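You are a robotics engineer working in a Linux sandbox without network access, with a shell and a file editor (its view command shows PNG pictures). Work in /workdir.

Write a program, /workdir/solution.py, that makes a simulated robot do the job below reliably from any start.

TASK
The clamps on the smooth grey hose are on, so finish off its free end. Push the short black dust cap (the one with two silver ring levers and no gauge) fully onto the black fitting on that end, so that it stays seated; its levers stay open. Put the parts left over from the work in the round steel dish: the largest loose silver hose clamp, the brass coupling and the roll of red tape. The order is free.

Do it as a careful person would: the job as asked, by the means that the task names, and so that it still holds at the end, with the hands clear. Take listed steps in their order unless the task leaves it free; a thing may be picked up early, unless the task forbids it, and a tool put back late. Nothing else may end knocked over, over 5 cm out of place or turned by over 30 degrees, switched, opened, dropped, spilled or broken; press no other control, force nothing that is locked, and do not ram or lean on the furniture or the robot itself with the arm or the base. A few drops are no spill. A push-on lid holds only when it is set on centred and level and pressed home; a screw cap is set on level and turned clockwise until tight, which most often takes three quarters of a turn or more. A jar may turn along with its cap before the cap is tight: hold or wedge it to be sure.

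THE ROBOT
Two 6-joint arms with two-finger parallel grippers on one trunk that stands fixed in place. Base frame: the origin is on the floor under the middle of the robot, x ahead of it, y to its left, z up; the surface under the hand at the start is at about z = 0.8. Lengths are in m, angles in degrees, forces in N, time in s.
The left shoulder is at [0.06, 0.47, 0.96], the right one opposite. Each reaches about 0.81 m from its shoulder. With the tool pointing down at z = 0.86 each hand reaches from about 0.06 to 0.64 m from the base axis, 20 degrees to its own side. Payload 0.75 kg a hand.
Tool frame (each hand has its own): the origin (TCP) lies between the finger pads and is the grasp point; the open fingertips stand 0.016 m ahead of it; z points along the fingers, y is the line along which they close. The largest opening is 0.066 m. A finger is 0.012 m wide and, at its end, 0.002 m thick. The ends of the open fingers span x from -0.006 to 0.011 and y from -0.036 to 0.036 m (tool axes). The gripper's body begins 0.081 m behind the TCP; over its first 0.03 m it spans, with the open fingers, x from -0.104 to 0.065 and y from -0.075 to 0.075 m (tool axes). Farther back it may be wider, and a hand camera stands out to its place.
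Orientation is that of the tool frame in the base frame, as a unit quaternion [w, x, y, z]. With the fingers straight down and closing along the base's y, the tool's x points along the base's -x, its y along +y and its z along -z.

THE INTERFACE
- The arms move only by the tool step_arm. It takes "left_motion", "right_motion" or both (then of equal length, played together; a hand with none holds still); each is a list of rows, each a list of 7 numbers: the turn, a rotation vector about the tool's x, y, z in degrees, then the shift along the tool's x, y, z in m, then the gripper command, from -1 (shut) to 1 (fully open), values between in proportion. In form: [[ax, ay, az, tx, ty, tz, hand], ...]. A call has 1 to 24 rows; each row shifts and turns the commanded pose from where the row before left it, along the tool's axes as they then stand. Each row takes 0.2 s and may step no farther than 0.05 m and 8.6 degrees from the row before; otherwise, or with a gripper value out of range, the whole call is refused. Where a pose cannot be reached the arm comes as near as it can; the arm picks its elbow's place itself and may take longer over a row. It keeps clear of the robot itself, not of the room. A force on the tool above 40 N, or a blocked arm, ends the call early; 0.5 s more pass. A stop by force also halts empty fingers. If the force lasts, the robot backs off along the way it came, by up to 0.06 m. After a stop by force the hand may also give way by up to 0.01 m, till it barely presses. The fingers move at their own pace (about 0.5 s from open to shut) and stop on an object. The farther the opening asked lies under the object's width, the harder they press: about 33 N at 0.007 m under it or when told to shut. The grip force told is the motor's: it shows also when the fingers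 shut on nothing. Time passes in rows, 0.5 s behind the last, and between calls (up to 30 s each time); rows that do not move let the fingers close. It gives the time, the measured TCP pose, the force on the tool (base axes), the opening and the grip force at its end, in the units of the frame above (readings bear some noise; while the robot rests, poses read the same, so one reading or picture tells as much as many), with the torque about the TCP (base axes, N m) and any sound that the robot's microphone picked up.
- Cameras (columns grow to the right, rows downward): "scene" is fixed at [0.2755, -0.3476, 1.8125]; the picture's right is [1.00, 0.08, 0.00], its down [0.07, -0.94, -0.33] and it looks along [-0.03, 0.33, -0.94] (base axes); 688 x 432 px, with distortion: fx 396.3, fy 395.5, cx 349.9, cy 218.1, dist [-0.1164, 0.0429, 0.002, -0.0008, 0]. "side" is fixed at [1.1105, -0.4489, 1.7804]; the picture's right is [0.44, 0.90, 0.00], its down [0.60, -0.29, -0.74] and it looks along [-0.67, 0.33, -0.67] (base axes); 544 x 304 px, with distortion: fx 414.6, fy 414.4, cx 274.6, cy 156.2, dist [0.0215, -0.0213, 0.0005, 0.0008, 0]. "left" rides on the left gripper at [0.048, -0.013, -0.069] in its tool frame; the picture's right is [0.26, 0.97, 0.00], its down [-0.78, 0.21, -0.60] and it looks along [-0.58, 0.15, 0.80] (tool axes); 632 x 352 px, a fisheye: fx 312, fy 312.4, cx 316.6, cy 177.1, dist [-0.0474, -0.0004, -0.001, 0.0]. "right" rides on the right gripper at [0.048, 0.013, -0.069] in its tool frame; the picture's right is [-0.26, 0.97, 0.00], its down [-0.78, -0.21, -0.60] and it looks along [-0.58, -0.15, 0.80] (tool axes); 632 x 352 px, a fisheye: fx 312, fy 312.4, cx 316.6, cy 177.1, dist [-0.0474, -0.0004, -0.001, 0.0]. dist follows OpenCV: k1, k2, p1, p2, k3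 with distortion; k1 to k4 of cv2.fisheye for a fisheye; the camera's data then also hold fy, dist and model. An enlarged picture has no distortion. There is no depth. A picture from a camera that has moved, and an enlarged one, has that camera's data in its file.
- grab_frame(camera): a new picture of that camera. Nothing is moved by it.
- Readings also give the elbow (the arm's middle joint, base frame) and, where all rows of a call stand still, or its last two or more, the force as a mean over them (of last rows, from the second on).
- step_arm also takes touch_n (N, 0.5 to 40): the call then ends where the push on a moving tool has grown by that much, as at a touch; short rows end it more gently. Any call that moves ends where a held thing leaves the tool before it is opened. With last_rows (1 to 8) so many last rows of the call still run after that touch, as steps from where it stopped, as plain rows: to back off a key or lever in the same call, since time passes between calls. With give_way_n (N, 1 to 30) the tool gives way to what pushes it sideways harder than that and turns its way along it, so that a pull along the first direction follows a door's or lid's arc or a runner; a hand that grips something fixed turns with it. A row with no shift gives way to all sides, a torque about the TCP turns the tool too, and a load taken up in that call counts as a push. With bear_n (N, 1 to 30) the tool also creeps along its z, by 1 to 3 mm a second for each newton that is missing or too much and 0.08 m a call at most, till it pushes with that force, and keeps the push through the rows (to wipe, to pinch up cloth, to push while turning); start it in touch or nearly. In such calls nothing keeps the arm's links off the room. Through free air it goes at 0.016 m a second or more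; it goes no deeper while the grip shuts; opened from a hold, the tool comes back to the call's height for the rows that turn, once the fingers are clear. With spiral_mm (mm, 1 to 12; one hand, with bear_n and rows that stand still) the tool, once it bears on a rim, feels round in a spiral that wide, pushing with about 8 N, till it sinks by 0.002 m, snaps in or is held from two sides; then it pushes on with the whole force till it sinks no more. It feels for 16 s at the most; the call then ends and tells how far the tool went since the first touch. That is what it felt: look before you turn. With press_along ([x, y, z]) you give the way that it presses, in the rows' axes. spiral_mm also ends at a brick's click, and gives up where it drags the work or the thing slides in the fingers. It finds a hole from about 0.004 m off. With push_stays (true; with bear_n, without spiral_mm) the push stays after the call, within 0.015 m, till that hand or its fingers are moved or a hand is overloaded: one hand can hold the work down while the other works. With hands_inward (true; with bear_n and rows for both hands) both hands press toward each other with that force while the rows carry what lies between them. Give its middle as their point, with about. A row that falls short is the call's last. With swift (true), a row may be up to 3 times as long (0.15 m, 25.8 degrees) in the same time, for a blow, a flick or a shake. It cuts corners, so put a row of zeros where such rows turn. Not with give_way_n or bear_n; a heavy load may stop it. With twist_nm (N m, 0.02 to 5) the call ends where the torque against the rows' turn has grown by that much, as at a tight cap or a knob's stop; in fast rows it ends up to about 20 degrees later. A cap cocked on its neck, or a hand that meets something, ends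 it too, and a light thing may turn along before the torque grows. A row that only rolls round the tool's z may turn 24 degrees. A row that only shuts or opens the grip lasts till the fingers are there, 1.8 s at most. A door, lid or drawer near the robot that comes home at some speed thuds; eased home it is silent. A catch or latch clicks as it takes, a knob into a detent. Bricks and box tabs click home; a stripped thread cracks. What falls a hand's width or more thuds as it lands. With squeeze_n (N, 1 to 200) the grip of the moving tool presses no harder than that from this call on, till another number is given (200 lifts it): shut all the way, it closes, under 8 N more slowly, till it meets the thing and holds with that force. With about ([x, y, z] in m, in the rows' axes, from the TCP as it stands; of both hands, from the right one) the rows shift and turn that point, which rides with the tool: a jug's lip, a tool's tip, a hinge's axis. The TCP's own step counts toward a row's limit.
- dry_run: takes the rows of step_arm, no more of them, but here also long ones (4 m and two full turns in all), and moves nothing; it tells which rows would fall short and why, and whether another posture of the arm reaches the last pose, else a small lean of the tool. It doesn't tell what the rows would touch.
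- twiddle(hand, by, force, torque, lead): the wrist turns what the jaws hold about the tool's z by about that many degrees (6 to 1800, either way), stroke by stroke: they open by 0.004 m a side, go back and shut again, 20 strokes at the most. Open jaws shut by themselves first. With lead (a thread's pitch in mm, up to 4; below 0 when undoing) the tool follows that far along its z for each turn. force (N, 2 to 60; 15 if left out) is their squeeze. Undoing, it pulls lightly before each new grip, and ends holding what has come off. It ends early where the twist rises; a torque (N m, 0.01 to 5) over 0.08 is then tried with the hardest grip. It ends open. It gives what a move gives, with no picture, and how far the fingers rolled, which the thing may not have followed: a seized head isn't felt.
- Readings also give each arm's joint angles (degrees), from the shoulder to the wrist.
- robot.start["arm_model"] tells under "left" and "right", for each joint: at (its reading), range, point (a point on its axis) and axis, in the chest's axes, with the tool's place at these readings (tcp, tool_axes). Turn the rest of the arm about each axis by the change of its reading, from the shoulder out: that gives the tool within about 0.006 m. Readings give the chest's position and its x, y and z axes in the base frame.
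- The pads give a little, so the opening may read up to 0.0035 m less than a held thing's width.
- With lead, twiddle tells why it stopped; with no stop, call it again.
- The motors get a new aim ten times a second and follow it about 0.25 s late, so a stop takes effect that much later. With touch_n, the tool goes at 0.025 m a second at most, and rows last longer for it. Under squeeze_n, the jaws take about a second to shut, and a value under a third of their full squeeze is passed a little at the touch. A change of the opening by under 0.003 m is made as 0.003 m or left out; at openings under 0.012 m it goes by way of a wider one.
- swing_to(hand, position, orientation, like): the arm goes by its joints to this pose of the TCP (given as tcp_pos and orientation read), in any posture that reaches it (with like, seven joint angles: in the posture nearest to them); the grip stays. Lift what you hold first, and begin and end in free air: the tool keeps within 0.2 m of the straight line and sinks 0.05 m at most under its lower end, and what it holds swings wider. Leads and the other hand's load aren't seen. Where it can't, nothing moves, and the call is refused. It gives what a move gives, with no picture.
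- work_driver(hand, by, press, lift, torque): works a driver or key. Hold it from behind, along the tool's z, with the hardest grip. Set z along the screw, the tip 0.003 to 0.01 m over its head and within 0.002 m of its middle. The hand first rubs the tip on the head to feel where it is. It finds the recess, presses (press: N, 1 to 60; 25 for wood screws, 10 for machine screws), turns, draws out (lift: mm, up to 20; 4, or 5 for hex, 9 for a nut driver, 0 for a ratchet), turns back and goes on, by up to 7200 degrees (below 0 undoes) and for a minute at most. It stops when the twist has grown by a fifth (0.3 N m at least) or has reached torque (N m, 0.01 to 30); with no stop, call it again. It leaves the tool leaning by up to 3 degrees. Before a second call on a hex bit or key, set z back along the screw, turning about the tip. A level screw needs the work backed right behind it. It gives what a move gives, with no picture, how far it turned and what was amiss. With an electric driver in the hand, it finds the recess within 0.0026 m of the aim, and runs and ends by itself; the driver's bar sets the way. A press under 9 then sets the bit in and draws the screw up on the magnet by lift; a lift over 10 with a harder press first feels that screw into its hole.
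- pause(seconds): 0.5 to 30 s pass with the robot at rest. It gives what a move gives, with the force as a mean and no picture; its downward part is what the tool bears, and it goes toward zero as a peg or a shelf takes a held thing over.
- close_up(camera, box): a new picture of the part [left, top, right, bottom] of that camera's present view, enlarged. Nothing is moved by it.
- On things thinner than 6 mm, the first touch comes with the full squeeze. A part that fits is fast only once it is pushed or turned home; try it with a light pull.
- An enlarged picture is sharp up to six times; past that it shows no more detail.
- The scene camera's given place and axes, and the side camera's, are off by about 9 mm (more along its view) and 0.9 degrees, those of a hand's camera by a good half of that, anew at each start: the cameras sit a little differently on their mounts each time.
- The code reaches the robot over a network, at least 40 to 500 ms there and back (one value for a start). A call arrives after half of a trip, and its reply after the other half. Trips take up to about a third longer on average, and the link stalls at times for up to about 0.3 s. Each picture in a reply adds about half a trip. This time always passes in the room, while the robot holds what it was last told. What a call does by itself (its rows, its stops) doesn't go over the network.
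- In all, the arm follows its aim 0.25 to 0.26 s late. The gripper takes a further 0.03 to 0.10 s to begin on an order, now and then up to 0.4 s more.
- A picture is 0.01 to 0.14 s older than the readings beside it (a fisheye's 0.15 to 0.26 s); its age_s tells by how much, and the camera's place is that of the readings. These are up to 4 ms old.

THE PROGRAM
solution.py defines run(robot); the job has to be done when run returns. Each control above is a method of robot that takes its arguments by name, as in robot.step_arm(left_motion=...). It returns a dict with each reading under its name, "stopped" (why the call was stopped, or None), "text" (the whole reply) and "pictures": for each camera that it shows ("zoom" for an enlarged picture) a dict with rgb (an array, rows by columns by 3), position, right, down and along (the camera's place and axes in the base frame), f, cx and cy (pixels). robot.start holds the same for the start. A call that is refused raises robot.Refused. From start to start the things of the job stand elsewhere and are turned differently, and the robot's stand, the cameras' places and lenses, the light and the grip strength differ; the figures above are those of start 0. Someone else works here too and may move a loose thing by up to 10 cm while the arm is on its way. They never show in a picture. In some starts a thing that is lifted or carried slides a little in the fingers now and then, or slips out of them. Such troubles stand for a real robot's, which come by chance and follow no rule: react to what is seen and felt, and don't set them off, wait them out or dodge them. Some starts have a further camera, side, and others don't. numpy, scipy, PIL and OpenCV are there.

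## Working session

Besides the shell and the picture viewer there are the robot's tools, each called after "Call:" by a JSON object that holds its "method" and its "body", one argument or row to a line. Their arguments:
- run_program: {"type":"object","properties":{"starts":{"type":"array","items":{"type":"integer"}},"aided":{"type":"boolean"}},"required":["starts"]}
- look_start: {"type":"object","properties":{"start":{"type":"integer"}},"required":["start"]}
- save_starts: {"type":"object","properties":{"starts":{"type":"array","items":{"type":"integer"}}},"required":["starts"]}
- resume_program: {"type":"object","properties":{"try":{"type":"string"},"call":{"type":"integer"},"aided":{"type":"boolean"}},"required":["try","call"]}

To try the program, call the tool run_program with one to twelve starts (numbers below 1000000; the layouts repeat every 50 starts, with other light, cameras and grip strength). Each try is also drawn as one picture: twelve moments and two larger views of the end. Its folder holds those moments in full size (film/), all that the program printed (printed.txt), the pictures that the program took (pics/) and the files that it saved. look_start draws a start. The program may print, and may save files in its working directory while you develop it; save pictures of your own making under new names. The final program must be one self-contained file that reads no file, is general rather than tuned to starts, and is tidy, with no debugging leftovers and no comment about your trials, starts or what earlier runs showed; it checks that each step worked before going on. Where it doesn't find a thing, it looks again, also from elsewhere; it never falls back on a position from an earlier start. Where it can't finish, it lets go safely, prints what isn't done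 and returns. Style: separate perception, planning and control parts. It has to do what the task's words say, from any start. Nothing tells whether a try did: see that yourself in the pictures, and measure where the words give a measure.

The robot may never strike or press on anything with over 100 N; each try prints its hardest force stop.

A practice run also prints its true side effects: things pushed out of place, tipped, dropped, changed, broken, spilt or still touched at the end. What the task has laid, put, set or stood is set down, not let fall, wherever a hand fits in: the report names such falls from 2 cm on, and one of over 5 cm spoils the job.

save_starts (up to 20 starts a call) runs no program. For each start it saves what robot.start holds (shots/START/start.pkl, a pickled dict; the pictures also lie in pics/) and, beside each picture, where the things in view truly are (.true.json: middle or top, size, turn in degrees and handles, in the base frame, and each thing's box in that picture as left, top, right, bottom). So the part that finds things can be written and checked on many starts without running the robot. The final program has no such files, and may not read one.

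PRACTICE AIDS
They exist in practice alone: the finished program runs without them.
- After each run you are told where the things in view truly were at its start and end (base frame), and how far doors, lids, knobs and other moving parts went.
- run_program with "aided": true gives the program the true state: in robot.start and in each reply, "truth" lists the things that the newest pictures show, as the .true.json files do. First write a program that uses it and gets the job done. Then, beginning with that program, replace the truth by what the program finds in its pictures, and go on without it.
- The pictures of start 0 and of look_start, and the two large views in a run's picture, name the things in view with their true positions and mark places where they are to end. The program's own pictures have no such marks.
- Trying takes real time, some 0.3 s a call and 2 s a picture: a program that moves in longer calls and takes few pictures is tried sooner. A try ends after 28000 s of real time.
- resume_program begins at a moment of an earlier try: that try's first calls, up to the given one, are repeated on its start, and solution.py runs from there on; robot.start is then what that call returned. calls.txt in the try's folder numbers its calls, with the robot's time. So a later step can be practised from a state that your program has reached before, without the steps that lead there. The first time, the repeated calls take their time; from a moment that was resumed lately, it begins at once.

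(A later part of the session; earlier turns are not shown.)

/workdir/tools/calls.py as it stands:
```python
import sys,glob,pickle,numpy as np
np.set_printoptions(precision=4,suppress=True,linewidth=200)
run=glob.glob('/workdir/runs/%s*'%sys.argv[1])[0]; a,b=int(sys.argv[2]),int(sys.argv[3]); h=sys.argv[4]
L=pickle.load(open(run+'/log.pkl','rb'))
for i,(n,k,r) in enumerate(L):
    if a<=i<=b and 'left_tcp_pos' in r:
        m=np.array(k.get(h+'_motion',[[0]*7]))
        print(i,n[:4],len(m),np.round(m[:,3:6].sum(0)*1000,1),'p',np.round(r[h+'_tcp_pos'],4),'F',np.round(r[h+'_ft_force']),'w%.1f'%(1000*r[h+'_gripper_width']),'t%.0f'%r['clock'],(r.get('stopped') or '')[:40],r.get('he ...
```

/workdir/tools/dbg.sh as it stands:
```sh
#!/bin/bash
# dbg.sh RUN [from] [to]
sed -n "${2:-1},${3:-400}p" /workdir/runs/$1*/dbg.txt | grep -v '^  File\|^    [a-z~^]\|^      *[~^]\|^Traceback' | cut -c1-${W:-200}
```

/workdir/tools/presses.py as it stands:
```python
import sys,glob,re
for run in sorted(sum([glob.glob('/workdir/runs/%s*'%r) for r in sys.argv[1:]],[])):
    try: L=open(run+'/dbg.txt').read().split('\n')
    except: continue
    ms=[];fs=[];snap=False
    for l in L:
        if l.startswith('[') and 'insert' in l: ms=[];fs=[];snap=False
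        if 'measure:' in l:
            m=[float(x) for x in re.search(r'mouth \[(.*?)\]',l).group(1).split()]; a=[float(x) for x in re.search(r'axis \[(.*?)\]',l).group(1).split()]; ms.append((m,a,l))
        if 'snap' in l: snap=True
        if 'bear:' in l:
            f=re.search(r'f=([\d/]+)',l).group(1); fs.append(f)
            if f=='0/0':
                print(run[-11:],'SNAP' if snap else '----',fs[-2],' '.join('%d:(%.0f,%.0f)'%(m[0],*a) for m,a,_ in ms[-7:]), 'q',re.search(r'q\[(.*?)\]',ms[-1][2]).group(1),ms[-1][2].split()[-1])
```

```bash
cd /workdir && W=190 tools/dbg.sh 029_start8 | grep -v "^  fit" | head -120
```

```text
[2] look_round [coupling dish fitting] [coupling clamp tape cap]
     [6] search: {dish: 0.97, fitting: 0.91, cap: 0.9, coupling: 1.0, clamp: 0.82, tape: 1.0} dish(0.370 0.244 0.800 y0 p0) fitting(0.479 -0.243 0.821 y136 p5) cap(0.366 -0.007 0.818 y180 p0
[6] stow coupling
[6] inspect L coupling
     [8] spot: {coupling: 0.93, cap: 0.8, clamp: 0.6}(0.287 0.085 0.800 y130 p0)
     [18] close_on: L p[0.294 0.096 0.82 ] off[-0.  2. -5.] w51.3 q[ 56.  29.  97.   4.  54. -86.] s0.443 lean 4 twist -83 err [-0.2  0.  -2.5] fz3
     [29] lower: True(0.425 0.220 0.832 y-180 p-0)[-0.2  0.3  0.8]
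     [30] let_go: L p[0.424 0.22  0.834] off[ 0.  4. -7.] w61.3 q[34. 27. 96.  1. 56. 34.] s0.446
     [35] look_in_dish: coupling(0.022 -0.009 0.814 y-86 p1)
[35] stow clamp
[35] inspect L clamp
     [37] spot: {clamp: 0.86, cap: 0.65}(0.489 0.005 0.800 y-135 p0)
     [48] close_on: L p[0.504 0.026 0.834] off[ 1.  0. -3.] w43.2 q[ 35.  55.  52.  37.  61. -80.] s0.569 lean 36 twist -65 err [ 0.7  0.  -0.2] fz2
   [49] step_arm stopped in row 6 (left hand): the held thing left the tool; the commanded pose is now the  []
   MISHAP in stow the wide clamp slipped out of the left hand
While dealing with the wide clamp: the wide clamp slipped out of the left hand.
[49] look_round [clamp] [clamp tape cap]
     [54] search: {cap: 0.91, clamp: 0.85, tape: 1.0} dish(0.391 0.221 0.801 y-0 p-3) fitting(0.479 -0.243 0.821 y136 p5) cap(0.366 -0.007 0.818 y180 p0) clamp(0.471 0.045 0.800 y-105 p0) ta
[54] stow clamp
[54] inspect L clamp
     [57] spot: {clamp: 0.84, cap: 0.72}(0.492 0.019 0.800 y-105 p0)
     [68] close_on: L p[0.502 0.04  0.829] off[-1. -1. -8.] w43.0 q[ 40.  47.  66.  16.  45. -32.] s0.539 lean 26 twist -22 err [0.5 0.  0.5] fz2
     [76] lower: True(0.379 0.190 0.843 y30 p-10)[1.4 0.9 5.4]
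     [77] let_go: L p[0.38  0.19  0.845] off[ -5.   1. -12.] w52.9 q[  37.   26.   97.   10.   62. -118.] s0.445
     [82] look_in_dish: coupling(0.022 -0.009 0.814 y-86 p1) clamp(-0.017 -0.023 0.821 y175 p-2)
[82] stow tape
[83] inspect R tape
     [85] spot: {tape: 0.97, cap: 0.44}(0.344 -0.204 0.800 y0 p0)
     [95] close_on: R p[ 0.361 -0.228  0.819] off[-3.  0. -2.] w13.9 q[ 38.  20. 112.   2.  46.  -3.] s0.385 lean 2 twist 2 err [-0.7  0.  -0.3] fz6
     [102] lower: True(0.342 -0.007 0.819 y-122 p-0)[-0.  -0.2  0.2]
     [103] let_go: R p[ 0.341 -0.009  0.816] off[-0.  1.  2.] w27.8 q[59. 47. 63.  0. 70.  0.] s0.545
[106] inspect L tape
     [108] spot: {tape: 0.97, cap: 0.89}(0.308 -0.009 0.800 y0 p0)
     [124] close_on: L p[ 0.3   -0.016  0.824] off[-2.  2. -8.] w13.7 q[62. 46. 64.  4. 69.  0.] s0.542 lean 4 twist 2 err [ 0.2  0.  -0.5] fz3
     [132] lower: False(0.359 0.231 0.834 y120 p-0)[ 3.3 -1.6  9.1]
     [133] let_go: L p[0.36  0.232 0.833] off[-3.  2. -8.] w23.8 q[ 38.  19. 111.  -0.  50. -21.] s0.389
     [138] look_in_dish: coupling(0.022 -0.009 0.814 y-86 p1) clamp(-0.017 -0.023 0.821 y175 p-2) tape(-0.021 0.017 0.821 y1 p-3)
[138] hand_over 
[139] inspect R cap
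     [142] spot: {cap: 0.8}(0.398 -0.009 0.818 y180 p0)
     [153] close_on: R p[ 0.43  -0.018  0.825] off[1. 1. 4.] w36.9 q[ 54.  43.  72. -12.  47.  65.] s0.523 lean 20 twist -58 err [ 0.8  0.  -0.3] fz3
     [169] let_go: R p[ 0.366 -0.072  0.932] off[-1.  0. 20.] w58.9 q[ 42.  28.  79.  28.  71. -83.] s0.503
[171] inspect R fitting
     [174] spot: {fitting: 0.77}(0.514 -0.266 0.821 y136 p5)
     [194] close_on: R p[ 0.539 -0.284  0.836] off[ 2. -0.  8.] w22.3 q[  25.   44.   66.  -10.   76. -109.] s0.538 lean 11 twist 111 err [-2.7  0.   7.3] fz0
[195] draw_hose 
     [212] draw_hose: R p[ 0.534 -0.181  0.871] off[-1. 12. 38.] w23.1 q[ 25.  47.  54.  17.  80. -94.] s0.564(0.516 -0.140 0.871 y112 p23) held[-41.9  -2.4  13.1]
[212] insert 
     [217] measure: mouth [36.   7.7 -3. ] axis [-2.6 -3.9] L p[ 0.495 -0.08   0.9  ] off[ 0. -0. -7.] w37.0 q[ 46.  48.  70. -86. -20.  -8.] s0.529
     [219] measure: mouth [26.9  6.2 -1.9] axis [ 0.1 -0.6] L p[ 0.502 -0.086  0.897] off[ 4.  0. -5.] w37.0 q[ 45.  51.  66. -83. -25. -10.] s0.539
     [221] measure: mouth [20.2  1.7  1.3] axis [ 0.3 -0.2] L p[ 0.509 -0.091  0.899] off[ 4.  1. -6.] w37.0 q[ 44.  53.  62. -85. -26.  -8.] s0.547
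     [224] measure: mouth [15.  -1.  -0.4] axis [0.4 1.4] L p[ 0.513 -0.094  0.896] off[ 2.  0. -7.] w37.0 q[ 44.  54.  60. -86. -25.  -7.] s0.551
     [226] measure: mouth [10.1 -2.3 -0.5] axis [-0.1  0.8] L p[ 0.516 -0.098  0.895] off[ 1. -1. -7.] w37.0 q[ 45.  55.  58. -87. -25.  -5.] s0.555
     [228] measure: mouth [ 6.5  0.1 -0.2] axis [0.1 1.4] L p[ 0.515 -0.102  0.893] off[ 0. -1. -6.] w37.0 q[ 45.  56.  57. -88. -24.  -4.] s0.558
     [230] measure: mouth [2.3 0.2 0.2] axis [-0.2  1.1] L p[ 0.516 -0.106  0.892] off[ 0. -1. -6.] w37.0 q[ 45.  57.  55. -90. -24.  -3.] s0.561
     [232] measure: mouth [-0.9  0.   0.4] axis [-0.1  1.3] L p[ 0.518 -0.108  0.891] off[ 0. -1. -6.] w37.0 q[ 45.  58.  54. -91. -24.  -1.] s0.564
     [235] measure: mouth [-4.8  0.9 -0.6] axis [-0.1  0.8] L p[ 0.518 -0.112  0.889] off[ 1. -1. -6.] w37.0 q[ 45.  59.  52. -92. -24.   1.] s0.567
     [237] measure: mouth [-11.    0.8  -0.1] axis [-0.4  0.3] L p[ 0.521 -0.117  0.887] off[ 0. -1. -6.] w37.0 q[ 46.  60.  49. -95. -24.   4.] s0.572
     [240] measure: mouth [-16.    0.7  -0.7] axis [-0.8  0.4] L p[ 0.522 -0.121  0.885] off[-0. -1. -6.] w37.0 q[ 46.  62.  47. -98. -24.   7.] s0.577
     [242] measure: mouth [-21.1  -0.2  -0.3] axis [-1.1  0.4] L p[ 0.525 -0.126  0.883] off[-1. -1. -6.] w37.0 q[  46.   63.   44. -101.  -24.   10.] s0.581
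     [243] bear: f=8/8 L[ 8. -1. -2.] R[-24. -24.  -5.] R p[ 0.532 -0.18   0.873] off[-9. 27. 19.] w22.9 q[ 26.  47.  54.  17.  81. -94.] s0.565
   [244] step_arm stopped in row 4 (right hand): the force on the tool passed its limit at 40 N (the reading []
     [244] bear: f=14/8 L[-8.  6.  2.] R[-1. -3. -2.] R p[ 0.533 -0.184  0.873] off[0. 0. 0.] w23.1 q[ 25.  47.  53.  17.  82. -93.] s0.566
     [245] bear: f=19/4 L[7. 3. 2.] R[ 9. -6. -4.] R p[ 0.53  -0.182  0.871] off[-3. 17. 19.] w22.8 q[ 26.  47.  53.  16.  82. -94.] s0.565
[245] rock 
     [250] bear: f=23/8 L[8. 4. 3.] R[21. -3. -4.] R p[ 0.529 -0.183  0.869] off[-9. 27. 21.] w22.9 q[ 26.  48.  54.  15.  82. -95.] s0.565
[250] rock 
     [255] bear: f=26/11 L[7. 6. 3.] R[ 13. -12.  -7.] R p[ 0.526 -0.183  0.864] off[-12.  33.  24.] w21.6 q[ 27.  48.  54.  14.  82. -97.] s0.564
[255] rock 
   [257] step_arm stopped in row 8 (right hand): the held thing left the tool; the commanded pose is now the []
     [258] bear: f=29/14 L[-15.  23.   9.] R[25.  2. -0.] R p[ 0.497 -0.136  0.866] off[-8. 21. 27.] w0.0 q[  32.   47.   55.   17.   80. -103.] s0.562
[258] rock 
     [263] bear: f=32/17 L[-4. 14.  9.] R[29.  5.  3.] R p[ 0.474 -0.105  0.869] off[-15.  26.  26.] w0.0 q[  35.   47.   56.   18.   79. -105.] s0.561
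[263] rock 
     [268] bear: f=35/20 L[ 5. 11.  7.] R[  2. -15.   2.] R p[ 0.43  -0.06   0.884] off[-12.  21.  19.] w0.0 q[  41.   45.   56.   21.   80. -108.] s0.559
[268] rock 
     [273] bear: f=39/24 L[ 5. -1.  4.] R[18. 21. -3.] R p[ 0.363 -0.01   0.883] off[ 3.  8. 33.] w0.0 q[  48.   45.   57.   24.   79. -111.] s0.557
[273] rock 
     [278] bear: f=44/29 L[8. 4. 6.] R[14. 19. -3.] R p[0.3   0.024 0.885] off[ 4.  8. 33.] w0.0 q[  54.   44.   59.   28.   79. -114.] s0.555
[278] rock 
   [283] step_arm  ['right hand out of reach, approached as far as the arm can: row 4 (row 4: the arm would meet the other arm; short by 0.01 m and 1.0 degrees)']
     [283] bear: f=49/34 L[-4. 16. 19.] R[14. 22. -4.] R p[0.261 0.039 0.89 ] off[0. 0. 0.] w0.0 q[  58.   44.   60.   30.   79. -116.] s0.552
[283] rock 
     [288] bear: f=0/0 L[-5. 18. 16.] R[ 4.  5. -6.] R p[0.25  0.044 0.9  ] off[2. 3. 5.] w0.0 q[  59.   42.   60.   30.   79. -117.] s0.551
[288] part_hands 
   MISHAP in part_hands the hose fitting slipped out of the right hand
While dealing with the dust cap: the hose fitting slipped out of the right hand.
[289] look_round [cap fitting] [cap]
     [293] search: {fitting: 0.9} dish(0.393 0.219 0.801 y-0 p-2) fitting(0.479 -0.244 0.821 y136 p5)
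[293] inspect R fitting
     [296] spot: {fitting: 0.86}(0.521 -0.255 0.821 y128 p5)
     [318] close_on: R p[ 0.538 -0.287  0.828] off[  2.  -7. -12.] w22.3 q[  25.   44.   67.  -10.   75. -110.] s0.536 lean 12 twist 113 err [-0.2  0.  -0. ] fz3
[319] draw_hose 
     [331] draw_hose: R p[ 0.529 -0.175  0.867] off[ 3.  9. 17.] w22.8 q[ 26.  47.  55.  18.  79. -95.] s0.562(0.511 -0.137 0.874 y114 p23) held[-42.8  -1.9   6.4]
[331] insert 
   [333] step_arm  ['left hand out of reach, approached as far as the arm can: row 4 (row 4: joint 4 at its end (1 is at the shoulder); short by 0.013 m and 2.0 degrees)']
   [334] step_arm  ['left hand out of reach, approached as far as the arm can: row 1 (row 1: joint 4 at its end (1 is at the shoulder); short by 0.009 m and 2.0 degrees)']
   [335] step_arm  ['left hand out of reach, approached as far as the arm can: row 1 (row 1: joint 4 at its end (1 is at the shoulder); short by 0.01 m and 2.0 degrees)']
     [336] measure: mouth [ 16.2  94.1 -17.3] axis [-12.5   0.4] L p[ 0.413 -0.121  0.854] off[0. 0. 0.] w36.2 q[  60.   50.   80. -174.   24.   88.] s0.499
   [337] step_arm  ['left hand out of reach, approached as far as the arm can: row 1 (row 1: joint 4 at its end (1 is at the shoulder); short by 0.009 m and 2.0 degrees)']
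     [338] measure: mouth [ 16.6  89.5 -20.7] axis [-12.3  -0.5] L p[ 0.416 -0.118  0.852] off[0. 0. 0.] w36.2 q[  59.   50.   80. -174.   23.   88.] s0.499
   [339] step_arm  ['left hand out of reach, approached as far as the arm can: row 1 (row 1: joint 4 at its end (1 is at the shoulder); short by 0.013 m and 2.0 degrees)']
     [340] measure: mouth [ 16.4  87.4 -21.5] axis [-12.1  -1.2] L p[ 0.418 -0.117  0.852] off[0. 0. 0.] w36.2 q[  59.   50.   80. -174.   22.   88.] s0.499
   [341] step_arm  ['left hand out of reach, approached as far as the arm can: row 1 (row 1: joint 4 at its end (1 is at the shoulder); short by 0.012 m and 2.0 degrees)']
     [343] measure: mouth [ 13.4  82.9 -24.6] axis [-12.3   0.2] L p[ 0.421 -0.116  0.852] off[0. 0. 0.] w36.2 q[  59.   50.   80. -174.   22.   87.] s0.500
   [344] step_arm  ['left hand out of reach, approached as far as the arm can: row 2 (row 2: joint 4 at its end (1 is at the shoulder); short by 0.008 m and 1.0 degrees)']
     [345] measure: mouth [ 11.2  67.7 -18.1] axis [-13.7   1.1] L p[ 0.435 -0.115  0.86 ] off[0. 0. 0.] w36.2 q[  58.   50.   78. -174.   19.   87.] s0.506
   [346] step_arm  ['left hand out of reach, approached as far as the arm can: row 2 (row 2: joint 4 at its end (1 is at the shoulder); short by 0.008 m and 1.0 degrees)']
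     [347] measure: mouth [10.1 49.4 -7.2] axis [-15.6   1.7] L p[ 0.452 -0.114  0.873] off[0. 0. 0.] w36.2 q[  57.   50.   75. -175.   17.   86.] s0.514
   [348] step_arm  ['left hand out of reach, approached as far as the arm can: row 2 (row 2: joint 4 at its end (1 is at the shoulder); short by 0.011 m and 1.0 degrees)']
     [349] measure: mouth [ 9.7 37.6  1.2] axis [-18.2   5.3] L p[ 0.464 -0.114  0.884] off[0. 0. 0.] w36.2 q[  56.   50.   73. -174.   16.   85.] s0.520
   [350] step_arm  ['left hand out of reach, approached as far as the arm can: row 2 (row 2: joint 4 at its end (1 is at the shoulder); short by 0.012 m and 1.0 degrees)']
     [351] measure: mouth [13.9 27.   4.1] axis [-18.6   4.2] L p[ 0.474 -0.113  0.892] off[0. 0. 0.] w36.2 q[  55.   50.   72. -175.   14.   86.] s0.524
   [352] step_arm  ['left hand out of reach, approached as far as the arm can: row 3 (row 3: joint 4 at its end (1 is at the shoulder); short by 0.01 m and 1.0 degrees)']
     [353] measure: mouth [18.9 10.8  4.1] axis [-15.5   6.5] L p[ 0.488 -0.108  0.898] off[0. 0. 0.] w36.2 q[  54.   50.   70. -175.   14.   86.] s0.528
   [354] step_arm  ['left hand out of reach, approached as far as the arm can: row 1 (row 1: joint 4 at its end (1 is at the shoulder); short by 0.006 m and 5.0 degrees)']
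     [355] measure: mouth [18.5 10.9  3.1] axis [-15.3   6.3] L p[ 0.488 -0.109  0.897] off[0. 0. 0.] w36.2 q[  54.   50.   69. -175.   13.   85.] s0.529
     [357] measure: mouth [9.3 8.  3.2] axis [-14.9   9.3] L p[ 0.5   -0.124  0.892] off[ 5.  4. -5.] w36.2 q[  54.   55.   62. -176.   10.   86.] s0.548
[357] part_hands 
[362] insert 
```

View /workdir/runs/029_start8/film.png

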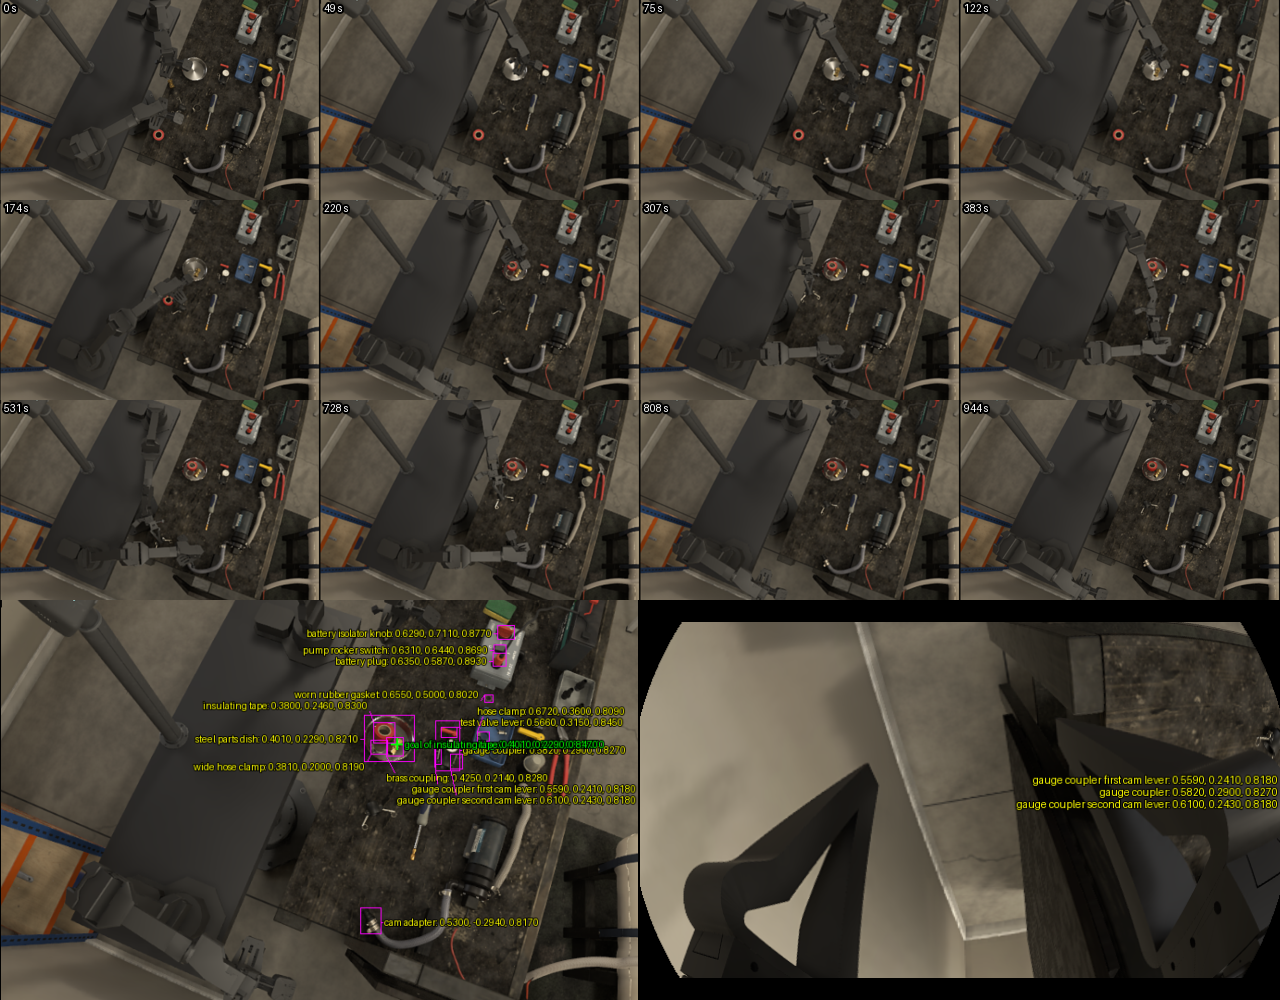

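```bash
cd /workdir && python3 tools/calls.py 029_start8 174 196 right; W=170 tools/dbg.sh 029_start8 | awk '/put_cap_down/{f=1} f' | head -60
```

```text
175 step 3 [0. 0. 0.] p [ 0.3758 -0.291   0.9288] F [11.  7. -1.] w54.9 t287  
176 step 15 [-46.  -88.8  -4.6] p [ 0.4866 -0.2586  0.9323] F [-18. -12.  -4.] w54.9 t291  
177 step 3 [ 49.7 -25.7  49.9] p [ 0.5338 -0.2814  0.8824] F [-20.  -9.  -0.] w54.9 t292  
179 step 3 [ -0.4 -13.2  24.4] p [ 0.5454 -0.2772  0.8597] F [4. 2. 6.] w54.9 t295  
180 step 1 [-4.   2.2  3.6] p [ 0.5404 -0.2777  0.8501] F [10.  4.  3.] w54.9 t295  
181 step 1 [ 0.5  0.1 -6. ] p [ 0.5382 -0.2782  0.8501] F [-13.  -7.  -4.] w54.9 t296  
182 step 1 [ 1.7 -1.8 -6.1] p [ 0.5389 -0.2766  0.852 ] F [-9. -5. -3.] w54.9 t297  
183 step 1 [ 1.5 -0.4 -2.7] p [ 0.5407 -0.2758  0.8543] F [-11.  -5.  -5.] w54.9 t298  
185 step 2 [-1.4  3.1 17. ] p [ 0.5375 -0.2794  0.8327] F [22. 10. -3.] w54.9 t300  
186 step 1 [ 1.3  1.4 -4.9] p [ 0.5377 -0.2796  0.8358] F [23. 12. -3.] w54.9 t301  
187 step 1 [ 0.5  0.7 -1.3] p [ 0.5374 -0.2805  0.8373] F [23. 12. -4.] w54.9 t302  
189 step 1 [0.4 1.1 9.2] p [ 0.5365 -0.2829  0.8309] F [16.  8. -4.] w54.9 t304  
190 step 1 [ 0.2 -0.3  1.7] p [ 0.5364 -0.283   0.8309] F [ 6.  2. -4.] w54.9 t305  
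191 step 1 [ 0.2 -0.4  1.7] p [ 0.5364 -0.2833  0.8324] F [-10.  -4.  -4.] w54.9 t306  
192 step 1 [-0.1 -0.7  2.7] p [ 0.5372 -0.2834  0.8329] F [-12.  -4.  -1.] w54.9 t306  
193 step 1 [-0.6 -0.5  3. ] p [ 0.5388 -0.2827  0.8348] F [-17.  -7.   0.] w54.9 t307  
194 step 3 [0. 0. 0.] p [ 0.5389 -0.2839  0.836 ] F [-21. -11.   0.] w22.3 t309  
196 step 3 [ -1.    2.  -35.3] p [ 0.5392 -0.2804  0.8701] F [-28. -12.  -3.] w22.3 t311  
[460] put_cap_down 
   [461] step_arm  ['left hand out of reach, approached as far as the arm can: row 2 (row 2: joint 4 at its end (1 is at the shoulder); short by 0.016 m and 6.0 degrees)'
   [463] step_arm  ['left hand out of reach, approached as far as the arm can: row 3 (row 3: joint 4 at its end (1 is at the shoulder); short by 0.009 m and 2.0 degrees)'
   [465] step_arm  ['left hand out of reach, approached as far as the arm can: row 1 (row 1: joint 4 at its end (1 is at the shoulder); short by 0.005 m and 2.0 degrees)'
   [467] step_arm  ['left hand out of reach, approached as far as the arm can: row 1 (row 1: joint 4 at its end (1 is at the shoulder); short by 0.008 m and 2.0 degrees)'
   [469] step_arm  ['left hand out of reach, approached as far as the arm can: row 1 (row 1: joint 4 at its end (1 is at the shoulder); short by 0.012 m and 3.0 degrees)'
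   [471] step_arm  ['left hand out of reach, approached as far as the arm can: row 1 (row 1: joint 4 at its end (1 is at the shoulder); short by 0.004 m and 2.0 degrees)'
     [471] lower: True(0.430 0.022 0.862 y40 p-0)[2.4 1.8 0.6]
     [472] let_go: L p[0.432 0.024 0.862] off[0. 0. 1.] w66.0 q[  50.   31.   98. -169.   -7.   78.] s0.442
   [475] step_arm  ['left hand out of reach, approached as far as the arm can: row 6 (row 6: joint 4 at its end (1 is at the shoulder); short by 0.005 m and 4.0 degrees)'
[475] look_round [dish]
   [476] step_arm  ['left hand out of reach, approached as far as the arm can: row 15 (row 15: joint 4 at its end (1 is at the shoulder); short by 0.026 m and 8.0 degrees
     [479] search: {dish: 0.87} fitting(0.519 -0.264 0.821 y136 p5) dish(0.373 0.239 0.800 y0 p0)
   [480] step_arm  ['left hand out of reach, approached as far as the arm can: row 3 (row 3: joint 4 at its end (1 is at the shoulder); short by 0.019 m and 4.0 degrees)'
  fit112  score 0.45 moved [ 23.6 -33.3  16.1] [-4.1 -0.1 -0. ] at [0.396 0.206 0.816] yaw 0.0 pitch 0.1
  fit113  score 0.35 moved [-2.8  7.2  5.6] [  3.6   0.7 -13.7] at [0.381 0.175 0.827] yaw 161.5 pitch -3.4
  fit114  score 0.59 moved [ 0.8 -5.7  9.5] [-2.9 -2.2 -3.6] at [0.377 0.22  0.832] yaw -2.0 pitch 0.4
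     [483] look_in_dish: clamp(-0.015 -0.030 0.827 y162 p-3) tape(-0.019 0.014 0.832 y-2 p0)
[483] look_round [coupling] [coupling cap]
   [484] step_arm  ['left hand out of reach, approached as far as the arm can: row 3 (row 3: joint 4 at its end (1 is at the shoulder); short by 0.017 m and 5.0 degrees)'
     [487] search: {cap: 0.86, coupling: 0.44} fitting(0.519 -0.264 0.821 y136 p5) dish(0.396 0.206 0.816 y0 p0) cap(0.410 0.012 0.818 y-42 p0)
     [490] search: {coupling: 0.56} fitting(0.519 -0.264 0.821 y136 p5) dish(0.396 0.206 0.816 y0 p0) cap(0.410 0.012 0.818 y-42 p0)
   [491] step_arm  ['left hand out of reach, approached as far as the arm can: row 2 (row 2: joint 4 at its end (1 is at the shoulder); short by 0.018 m and 4.0 degrees)'
     [492] search: {coupling: 0.02} fitting(0.519 -0.264 0.821 y136 p5) dish(0.396 0.206 0.816 y0 p0) cap(0.410 0.012 0.818 y-42 p0)
   [493] step_arm  ['left hand out of reach, approached as far as the arm can: row 3 (row 3: joint 4 at its end (1 is at the shoulder); short by 0.016 m and 5.0 degrees)'
   [494] step_arm  ['left hand out of reach, approached as far as the arm can: row 3 (row 3: joint 4, 6 at its end (1 is at the shoulder); short by 0.011 m and 3.0 degree
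     [495] search: {coupling: 0.23} fitting(0.519 -0.264 0.821 y136 p5) dish(0.396 0.206 0.816 y0 p0) cap(0.410 0.012 0.818 y-42 p0)
   [496] step_arm  ['left hand out of reach, approached as far as the arm can: row 2 (row 2: joint 4, 6 at its end (1 is at the shoulder); short by 0.026 m and 5.0 degree
     [499] search: {coupling: 0.74} fitting(0.519 -0.264 0.821 y136 p5) dish(0.396 0.206 0.816 y0 p0) cap(0.410 0.012 0.818 y-42 p0) coupling(0.611 -0.065 0.800 y90 p0)
[500] stow coupling
[500] inspect L coupling
   [501] step_arm  ['left hand out of reach, approached as far as the arm can: row 1 (row 1: joint 4, 6 at its end (1 is at the shoulder); short by 0.021 m and 1.0 degree
   MISHAP in spot the brass coupling is not where it was seen
While dealing with the brass coupling: the brass coupling is not where it was seen.
[502] look_round [coupling] [coupling cap]
   [503] step_arm  ['left hand out of reach, approached as far as the arm can: row 2 (row 2: joint 4, 6 at its end (1 is at the shoulder); short by 0.013 m and 3.0 degree
     [506] search: {coupling: 0.44, cap: 0.85} fitting(0.519 -0.264 0.821 y136 p5) dish(0.396 0.206 0.816 y0 p0) cap(0.411 0.012 0.818 y-42 p0)
     [509] search: {coupling: 0.56} fitting(0.519 -0.264 0.821 y136 p5) dish(0.396 0.206 0.816 y0 p0) cap(0.411 0.012 0.818 y-42 p0)
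   [510] step_arm  ['left hand out of reach, approached as far as the arm can: row 1 (row 1: joint 4, 6 at its end (1 is at the shoulder); short by 0.012 m and 2.0 degree
     [511] search: {coupling: 0.0} fitting(0.519 -0.264 0.821 y136 p5) dish(0.396 0.206 0.816 y0 p0) cap(0.411 0.012 0.818 y-42 p0)
   [512] step_arm  ['left hand out of reach, approached as far as the arm can: row 1 (row 1: joint 4, 6 at its end (1 is at the shoulder); short by 0.01 m and 2.0 degrees
   [513] step_arm  ['left hand out of reach, approached as far as the arm can: row 1 (row 1: joint 4, 6 at its end (1 is at the shoulder); short by 0.023 m and 2.0 degree
     [514] search: {coupling: 0.01} fitting(0.519 -0.264 0.821 y136 p5) dish(0.396 0.206 0.816 y0 p0) cap(0.411 0.012 0.818 y-42 p0)
   [515] step_arm  ['left hand out of reach, approached as far as the arm can: row 2 (row 2: joint 4, 6 at its end (1 is at the shoulder); short by 0.02 m and 4.0 degrees
     [517] search: {coupling: 0.75} fitting(0.519 -0.264 0.821 y136 p5) dish(0.396 0.206 0.816 y0 p0) cap(0.411 0.012 0.818 y-42 p0) coupling(0.613 -0.057 0.800 y90 p0)
[518] stow coupling
[518] inspect L coupling
   [519] step_arm  ['left hand out of reach, approached as far as the arm can: row 1 (row 1: joint 4, 6 at its end (1 is at the shoulder); short by 0.022 m and 1.0 degree
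   MISHAP in spot the brass coupling is not where it was seen
While dealing with the brass coupling: the brass coupling is not where it was seen.
[520] look_round [coupling] [coupling cap]
   [521] step_arm  ['left hand out of reach, approached as far as the arm can: row 2 (row 2: joint 4, 6 at its end (1 is at the shoulder); short by 0.017 m and 3.0 degree
     [524] search: {coupling: 0.44, cap: 0.86} fitting(0.519 -0.264 0.821 y136 p5) dish(0.396 0.206 0.816 y0 p0) cap(0.410 0.012 0.818 y-42 p0)
     [527] search: {coupling: 0.56} fitting(0.519 -0.264 0.821 y136 p5) dish(0.396 0.206 0.816 y0 p0) cap(0.410 0.012 0.818 y-42 p0)
   [528] step_arm  ['left hand out of reach, approached as far as the arm can: row 1 (row 1: joint 4, 6 at its end (1 is at the shoulder); short by 0.013 m and 2.0 degree
     [529] search: {coupling: 0.07} fitting(0.519 -0.264 0.821 y136 p5) dish(0.396 0.206 0.816 y0 p0) cap(0.410 0.012 0.818 y-42 p0)
   [530] step_arm  ['left hand out of reach, approached as far as the arm can: row 1 (row 1: joint 4, 6 at its end (1 is at the shoulder); short by 0.009 m and 2.0 degree
   [531] step_arm  ['left hand out of reach, approached as far as the arm can: row 1 (row 1: joint 4, 6 at its end (1 is at the shoulder); short by 0.02 m and 2.0 degrees
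     [532] search: {coupling: 0.1} fitting(0.519 -0.264 0.821 y136 p5) dish(0.396 0.206 0.816 y0 p0) cap(0.410 0.012 0.818 y-42 p0)
   [533] step_arm  ['left hand out of reach, approached as far as the arm can: row 1 (row 1: joint 4, 6 at its end (1 is at the shoulder); short by 0.009 m and 2.0 degree
```

```bash
cd /workdir && for s in 34 24 9; do echo == $s; W=175 tools/dbg.sh 029_start$s | awk '/hand_over/{exit} 1' | grep -v "spot:\|search:\|inspect\|look_round\|While" | grep -v "^  fit" ; done; python3 tools/presses.py 029
```

```text
== 34
[6] stow coupling
     [18] close_on: R p[ 0.348 -0.056  0.821] off[-1.  2. -2.] w51.4 q[ 59.  33.  91. -14.  44.  44.] s0.464 lean 16 twist -35 err [0.3 0.  0.5] fz4
     [26] lower: True(0.362 0.045 0.822 y-127 p-16)[-0.2 -1.2  0.3]
     [27] let_go: R p[0.361 0.043 0.821] off[-2.  0. -7.] w65.4 q[60. 47. 64. -2. 54.  9.] s0.543
   MISHAP in close_on the left hand lost sight of the brass coupling
[46] stow coupling
     [66] close_on: L p[0.44  0.061 0.828] off[1. 0. 6.] w21.6 q[47. 51. 54.  1. 75. 14.] s0.564 lean 1 twist 15 err [1.9 0.  6.5] fz-1
   [68] step_arm stopped in row 1 (left hand): the held thing left the tool; the commanded pose is now the  []
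   MISHAP in stow the brass coupling slipped out of the left hand
[72] stow coupling
     [85] close_on: L p[0.463 0.094 0.822] off[-2.  4. -6.] w21.4 q[ 46.  47.  64. -11.  67.  28.] s0.543 lean 10 twist 24 err [ 0.2  0.  -0.2] fz9
     [95] lower: True(0.451 0.190 0.839 y99 p-6)[-0.2  1.1  1. ]
     [96] let_go: L p[0.451 0.19  0.839] off[-2.  2. -5.] w40.4 q[ 36.  28.  94.  -2.  48. -43.] s0.453
     [101] look_in_dish: coupling(0.029 0.004 0.815 y103 p0)
[101] stow clamp
     [117] close_on: L p[0.468 0.023 0.826] off[-2. -1. -3.] w48.4 q[48. 44. 72. -0. 40. 10.] s0.523 lean 25 twist 10 err [0.3 0.  1.2] fz2
     [125] lower: True(0.411 0.151 0.841 y-100 p-10)[-0.5 -0.9  1.2]
     [126] let_go: L p[0.41  0.15  0.839] off[-1.  5. -4.] w58.8 q[ 46.  36.  80.  -8.  70. 129.] s0.499
     [131] look_in_dish: coupling(0.029 0.004 0.815 y103 p0) clamp(-0.006 -0.036 0.820 y172 p-1)
[131] stow tape
     [150] close_on: R p[ 0.344 -0.224  0.821] off[ 3. -3. -1.] w13.6 q[ 40.  20. 113.   3.  48. -23.] s0.382 lean 2 twist 20 err [ 0.5  0.  -0. ] fz3
     [158] lower: True(0.327 0.009 0.819 y-70 p-0)[-0.2 -1.1  1.8]
     [159] let_go: R p[0.326 0.007 0.817] off[ 6.  0. -2.] w27.6 q[ 61.  49.  60.   0.  72. -49.] s0.551
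     [175] close_on: L p[0.324 0.003 0.821] off[-3.  3. -3.] w13.6 q[59. 45. 67.  3. 67. -2.] s0.535 lean 3 twist -1 err [-0.9  0.  -0.1] fz9
     [182] lower: False(0.383 0.179 0.835 y150 p0)[ 3.5 -2.9 11.1]
     [183] let_go: L p[0.384 0.179 0.835] off[-2.  4. -5.] w23.6 q[42. 27. 97. -0. 56. 12.] s0.443
     [188] look_in_dish: coupling(0.029 0.004 0.815 y103 p0) clamp(-0.006 -0.036 0.820 y172 p-1) tape(-0.026 0.005 0.821 y29 p-6)
== 24
[6] stow coupling
   MISHAP in close_on the right hand missed the brass coupling
[50] stow coupling
     [84] close_on: R p[ 0.298 -0.046  0.822] off[ 1.  1. -2.] w21.5 q[ 60.  30.  96.   1.  42. -92.] s0.448 lean 12 twist 91 err [-0.8  0.   1.8] fz3
     [92] lower: True(0.311 0.018 0.824 y-28 p-0)[ 0.4  0.3 -0.1]
     [93] let_go: R p[0.311 0.018 0.824] off[-1. -3. -5.] w44.5 q[ 63.  41.  74.   0.  55. -89.] s0.516
     [110] close_on: L p[0.315 0.029 0.819] off[-1.  0. -6.] w51.3 q[ 60.  41.  75.  -1.  65. 124.] s0.516 lean 1 twist 123 err [-0.8  0.  -0.7] fz2
     [118] lower: True(0.419 0.202 0.833 y180 p0)[ 0.6 -1.5  4.5]
     [119] let_go: L p[0.419 0.2   0.837] off[ -1.   3. -12.] w61.3 q[37. 28. 94.  1. 58. 36.] s0.456
     [124] look_in_dish: coupling(0.031 0.003 0.814 y94 p-0)
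[124] stow clamp
     [147] close_on: L p[0.434 0.054 0.82 ] off[-0.  1. -5.] w43.0 q[48. 52. 53. -1. 76. 34.] s0.567 lean 1 twist 33 err [ 0.2  0.  -0.8] fz1
     [156] lower: True(0.380 0.172 0.830 y70 p0)[ 0.6 -1.3  2.9]
     [157] let_go: L p[0.38  0.171 0.832] off[ -2.   6. -14.] w53.4 q[ 43.  27.  97.  -0.  56. -66.] s0.443
     [162] look_in_dish: coupling(0.031 0.003 0.814 y94 p-0) clamp(-0.009 -0.023 0.817 y-91 p-1)
[162] stow tape
     [180] close_on: R p[ 0.271 -0.169  0.818] off[-2. -2. -5.] w13.1 q[ 54.  19. 114.   2.  48.  -7.] s0.377 lean 2 twist 6 err [-1.   0.  -1.1] fz5
     [186] lower: True(0.290 0.027 0.818 y-79 p0)[-0.5 -0.   0.6]
     [187] let_go: R p[0.289 0.027 0.816] off[-1. -1. -4.] w26.9 q[ 65.  49.  60.  -0.  71. -35.] s0.551
     [207] close_on: L p[0.332 0.046 0.818] off[-2.  2. -8.] w13.8 q[57. 40. 76. -0. 64. -3.] s0.510 lean 1 twist -3 err [ 0.1  0.  -1.3] fz6
     [214] lower: True(0.391 0.236 0.831 y120 p0)[ 0.2 -0.4  0.9]
     [215] let_go: L p[0.391 0.235 0.832] off[-1.  3. -9.] w23.6 q[ 35.  22. 106.   0.  52. -25.] s0.412
     [220] look_in_dish: coupling(0.031 0.003 0.814 y94 p-0) clamp(-0.009 -0.023 0.817 y-91 p-1) tape(-0.013 0.028 0.814 y2 p-1)
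== 9
[6] stow coupling
   MISHAP in close_on the left hand lost sight of the brass coupling
[20] stow coupling
     [40] close_on: L p[0.359 0.029 0.812] off[-0.  1. -0.] w51.1 q[ 56.  46.  67.  -1.  67. -84.] s0.535 lean 1 twist -85 err [-0.   0.  -2.7] fz3
     [48] lower: True(0.423 0.204 0.829 y10 p0)[-1.9 -0.5 -0.3]
     [49] let_go: L p[0.421 0.204 0.829] off[ 2.  5. -7.] w60.9 q[  36.   29.   94.   -0.   57. -133.] s0.455
     [54] look_in_dish: coupling(0.036 0.017 0.817 y112 p-0)
[54] stow clamp
     [72] close_on: R p[ 0.455 -0.07   0.818] off[-1.  2.  0.] w43.0 q[46. 48. 62. -0. 65.  7.] s0.546 lean 5 twist -7 err [-1.7  0.  -2.5] fz2
     [82] lower: True(0.391 0.007 0.815 y-131 p-8)[ 0.9 -0.1  2.7]
     [83] let_go: R p[0.391 0.007 0.816] off[ -2.  -3. -11.] w56.8 q[56. 50. 58. -1. 64.  7.] s0.556
     [102] close_on: L p[0.39  0.014 0.817] off[ 1.  3. -8.] w42.6 q[ 58.  48.  63. -11.  65.  53.] s0.546 lean 12 twist 49 err [-1.  -0.  -1.4] fz4
     [111] lower: True(0.399 0.169 0.828 y90 p-8)[ 0.7 -2.1  2.2]
     [112] let_go: L p[0.4   0.167 0.828] off[ -1.   6. -11.] w51.9 q[ 39.  28.  98.   8.  50. -56.] s0.442
     [117] look_in_dish: coupling(0.036 0.017 0.817 y112 p-0) clamp(0.011 -0.024 0.814 y-66 p-2)
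[117] stow tape
     [137] close_on: R p[ 0.321 -0.236  0.819] off[ 0.  1. -2.] w13.0 q[ 42.  13. 124.   1.  37.   1.] s0.335 lean 6 twist -1 err [-0.1  0.  -1.2] fz3
     [144] lower: True(0.407 -0.003 0.819 y-130 p-8)[-0.1 -0.2  0.6]
     [145] let_go: R p[ 0.407 -0.003  0.819] off[-1. -3. -8.] w26.9 q[54. 50. 57. -1. 65.  4.] s0.558
     [164] close_on: L p[0.394 0.038 0.813] off[-2.  2. -7.] w13.4 q[54. 49. 61. -4. 70. 35.] s0.549 lean 4 twist 34 err [-0.7  0.  -2. ] fz9
     [171] lower: True(0.389 0.236 0.828 y140 p0)[-0.1 -0.4  1.1]
     [172] let_go: L p[0.391 0.236 0.829] off[-0.  7. -9.] w23.1 q[ 36.  22. 106.  -1.  52.  -4.] s0.411
     [177] look_in_dish: coupling(0.036 0.017 0.817 y112 p-0) clamp(0.011 -0.024 0.814 y-66 p-2) tape(-0.015 0.026 0.811 y-19 p1)
029_start24 SNAP 19/19 6:(-0,1) 2:(0,2) 0:(-1,2) -5:(-1,2) -11:(-1,1) -16:(-1,1) -21:(-1,2) q  55.  60.  52. -84. -10.  -9. s0.568
029_start34 SNAP 23/21 6:(-0,1) 3:(-0,1) -1:(-0,1) -5:(-0,1) -10:(-1,-3) -16:(-1,-4) -16:(-0,-5) q  50.  60.  54. -66. -16. -34. s0.564
/029_start8 ---- 49/34 6:(0,1) 2:(-0,1) 0:(-0,1) -4:(-0,1) -11:(-0,0) -16:(-1,0) -21:(-1,0) q   46.   63.   44. -101.  -24.   10. s0.581
/029_start9 SNAP 19/19 6:(-0,-0) 3:(1,-0) 0:(1,-0) -5:(1,0) -10:(1,0) -15:(1,0) -17:(1,-1) q   58.   62.   45. -139.  -14.   50. s0.580
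```

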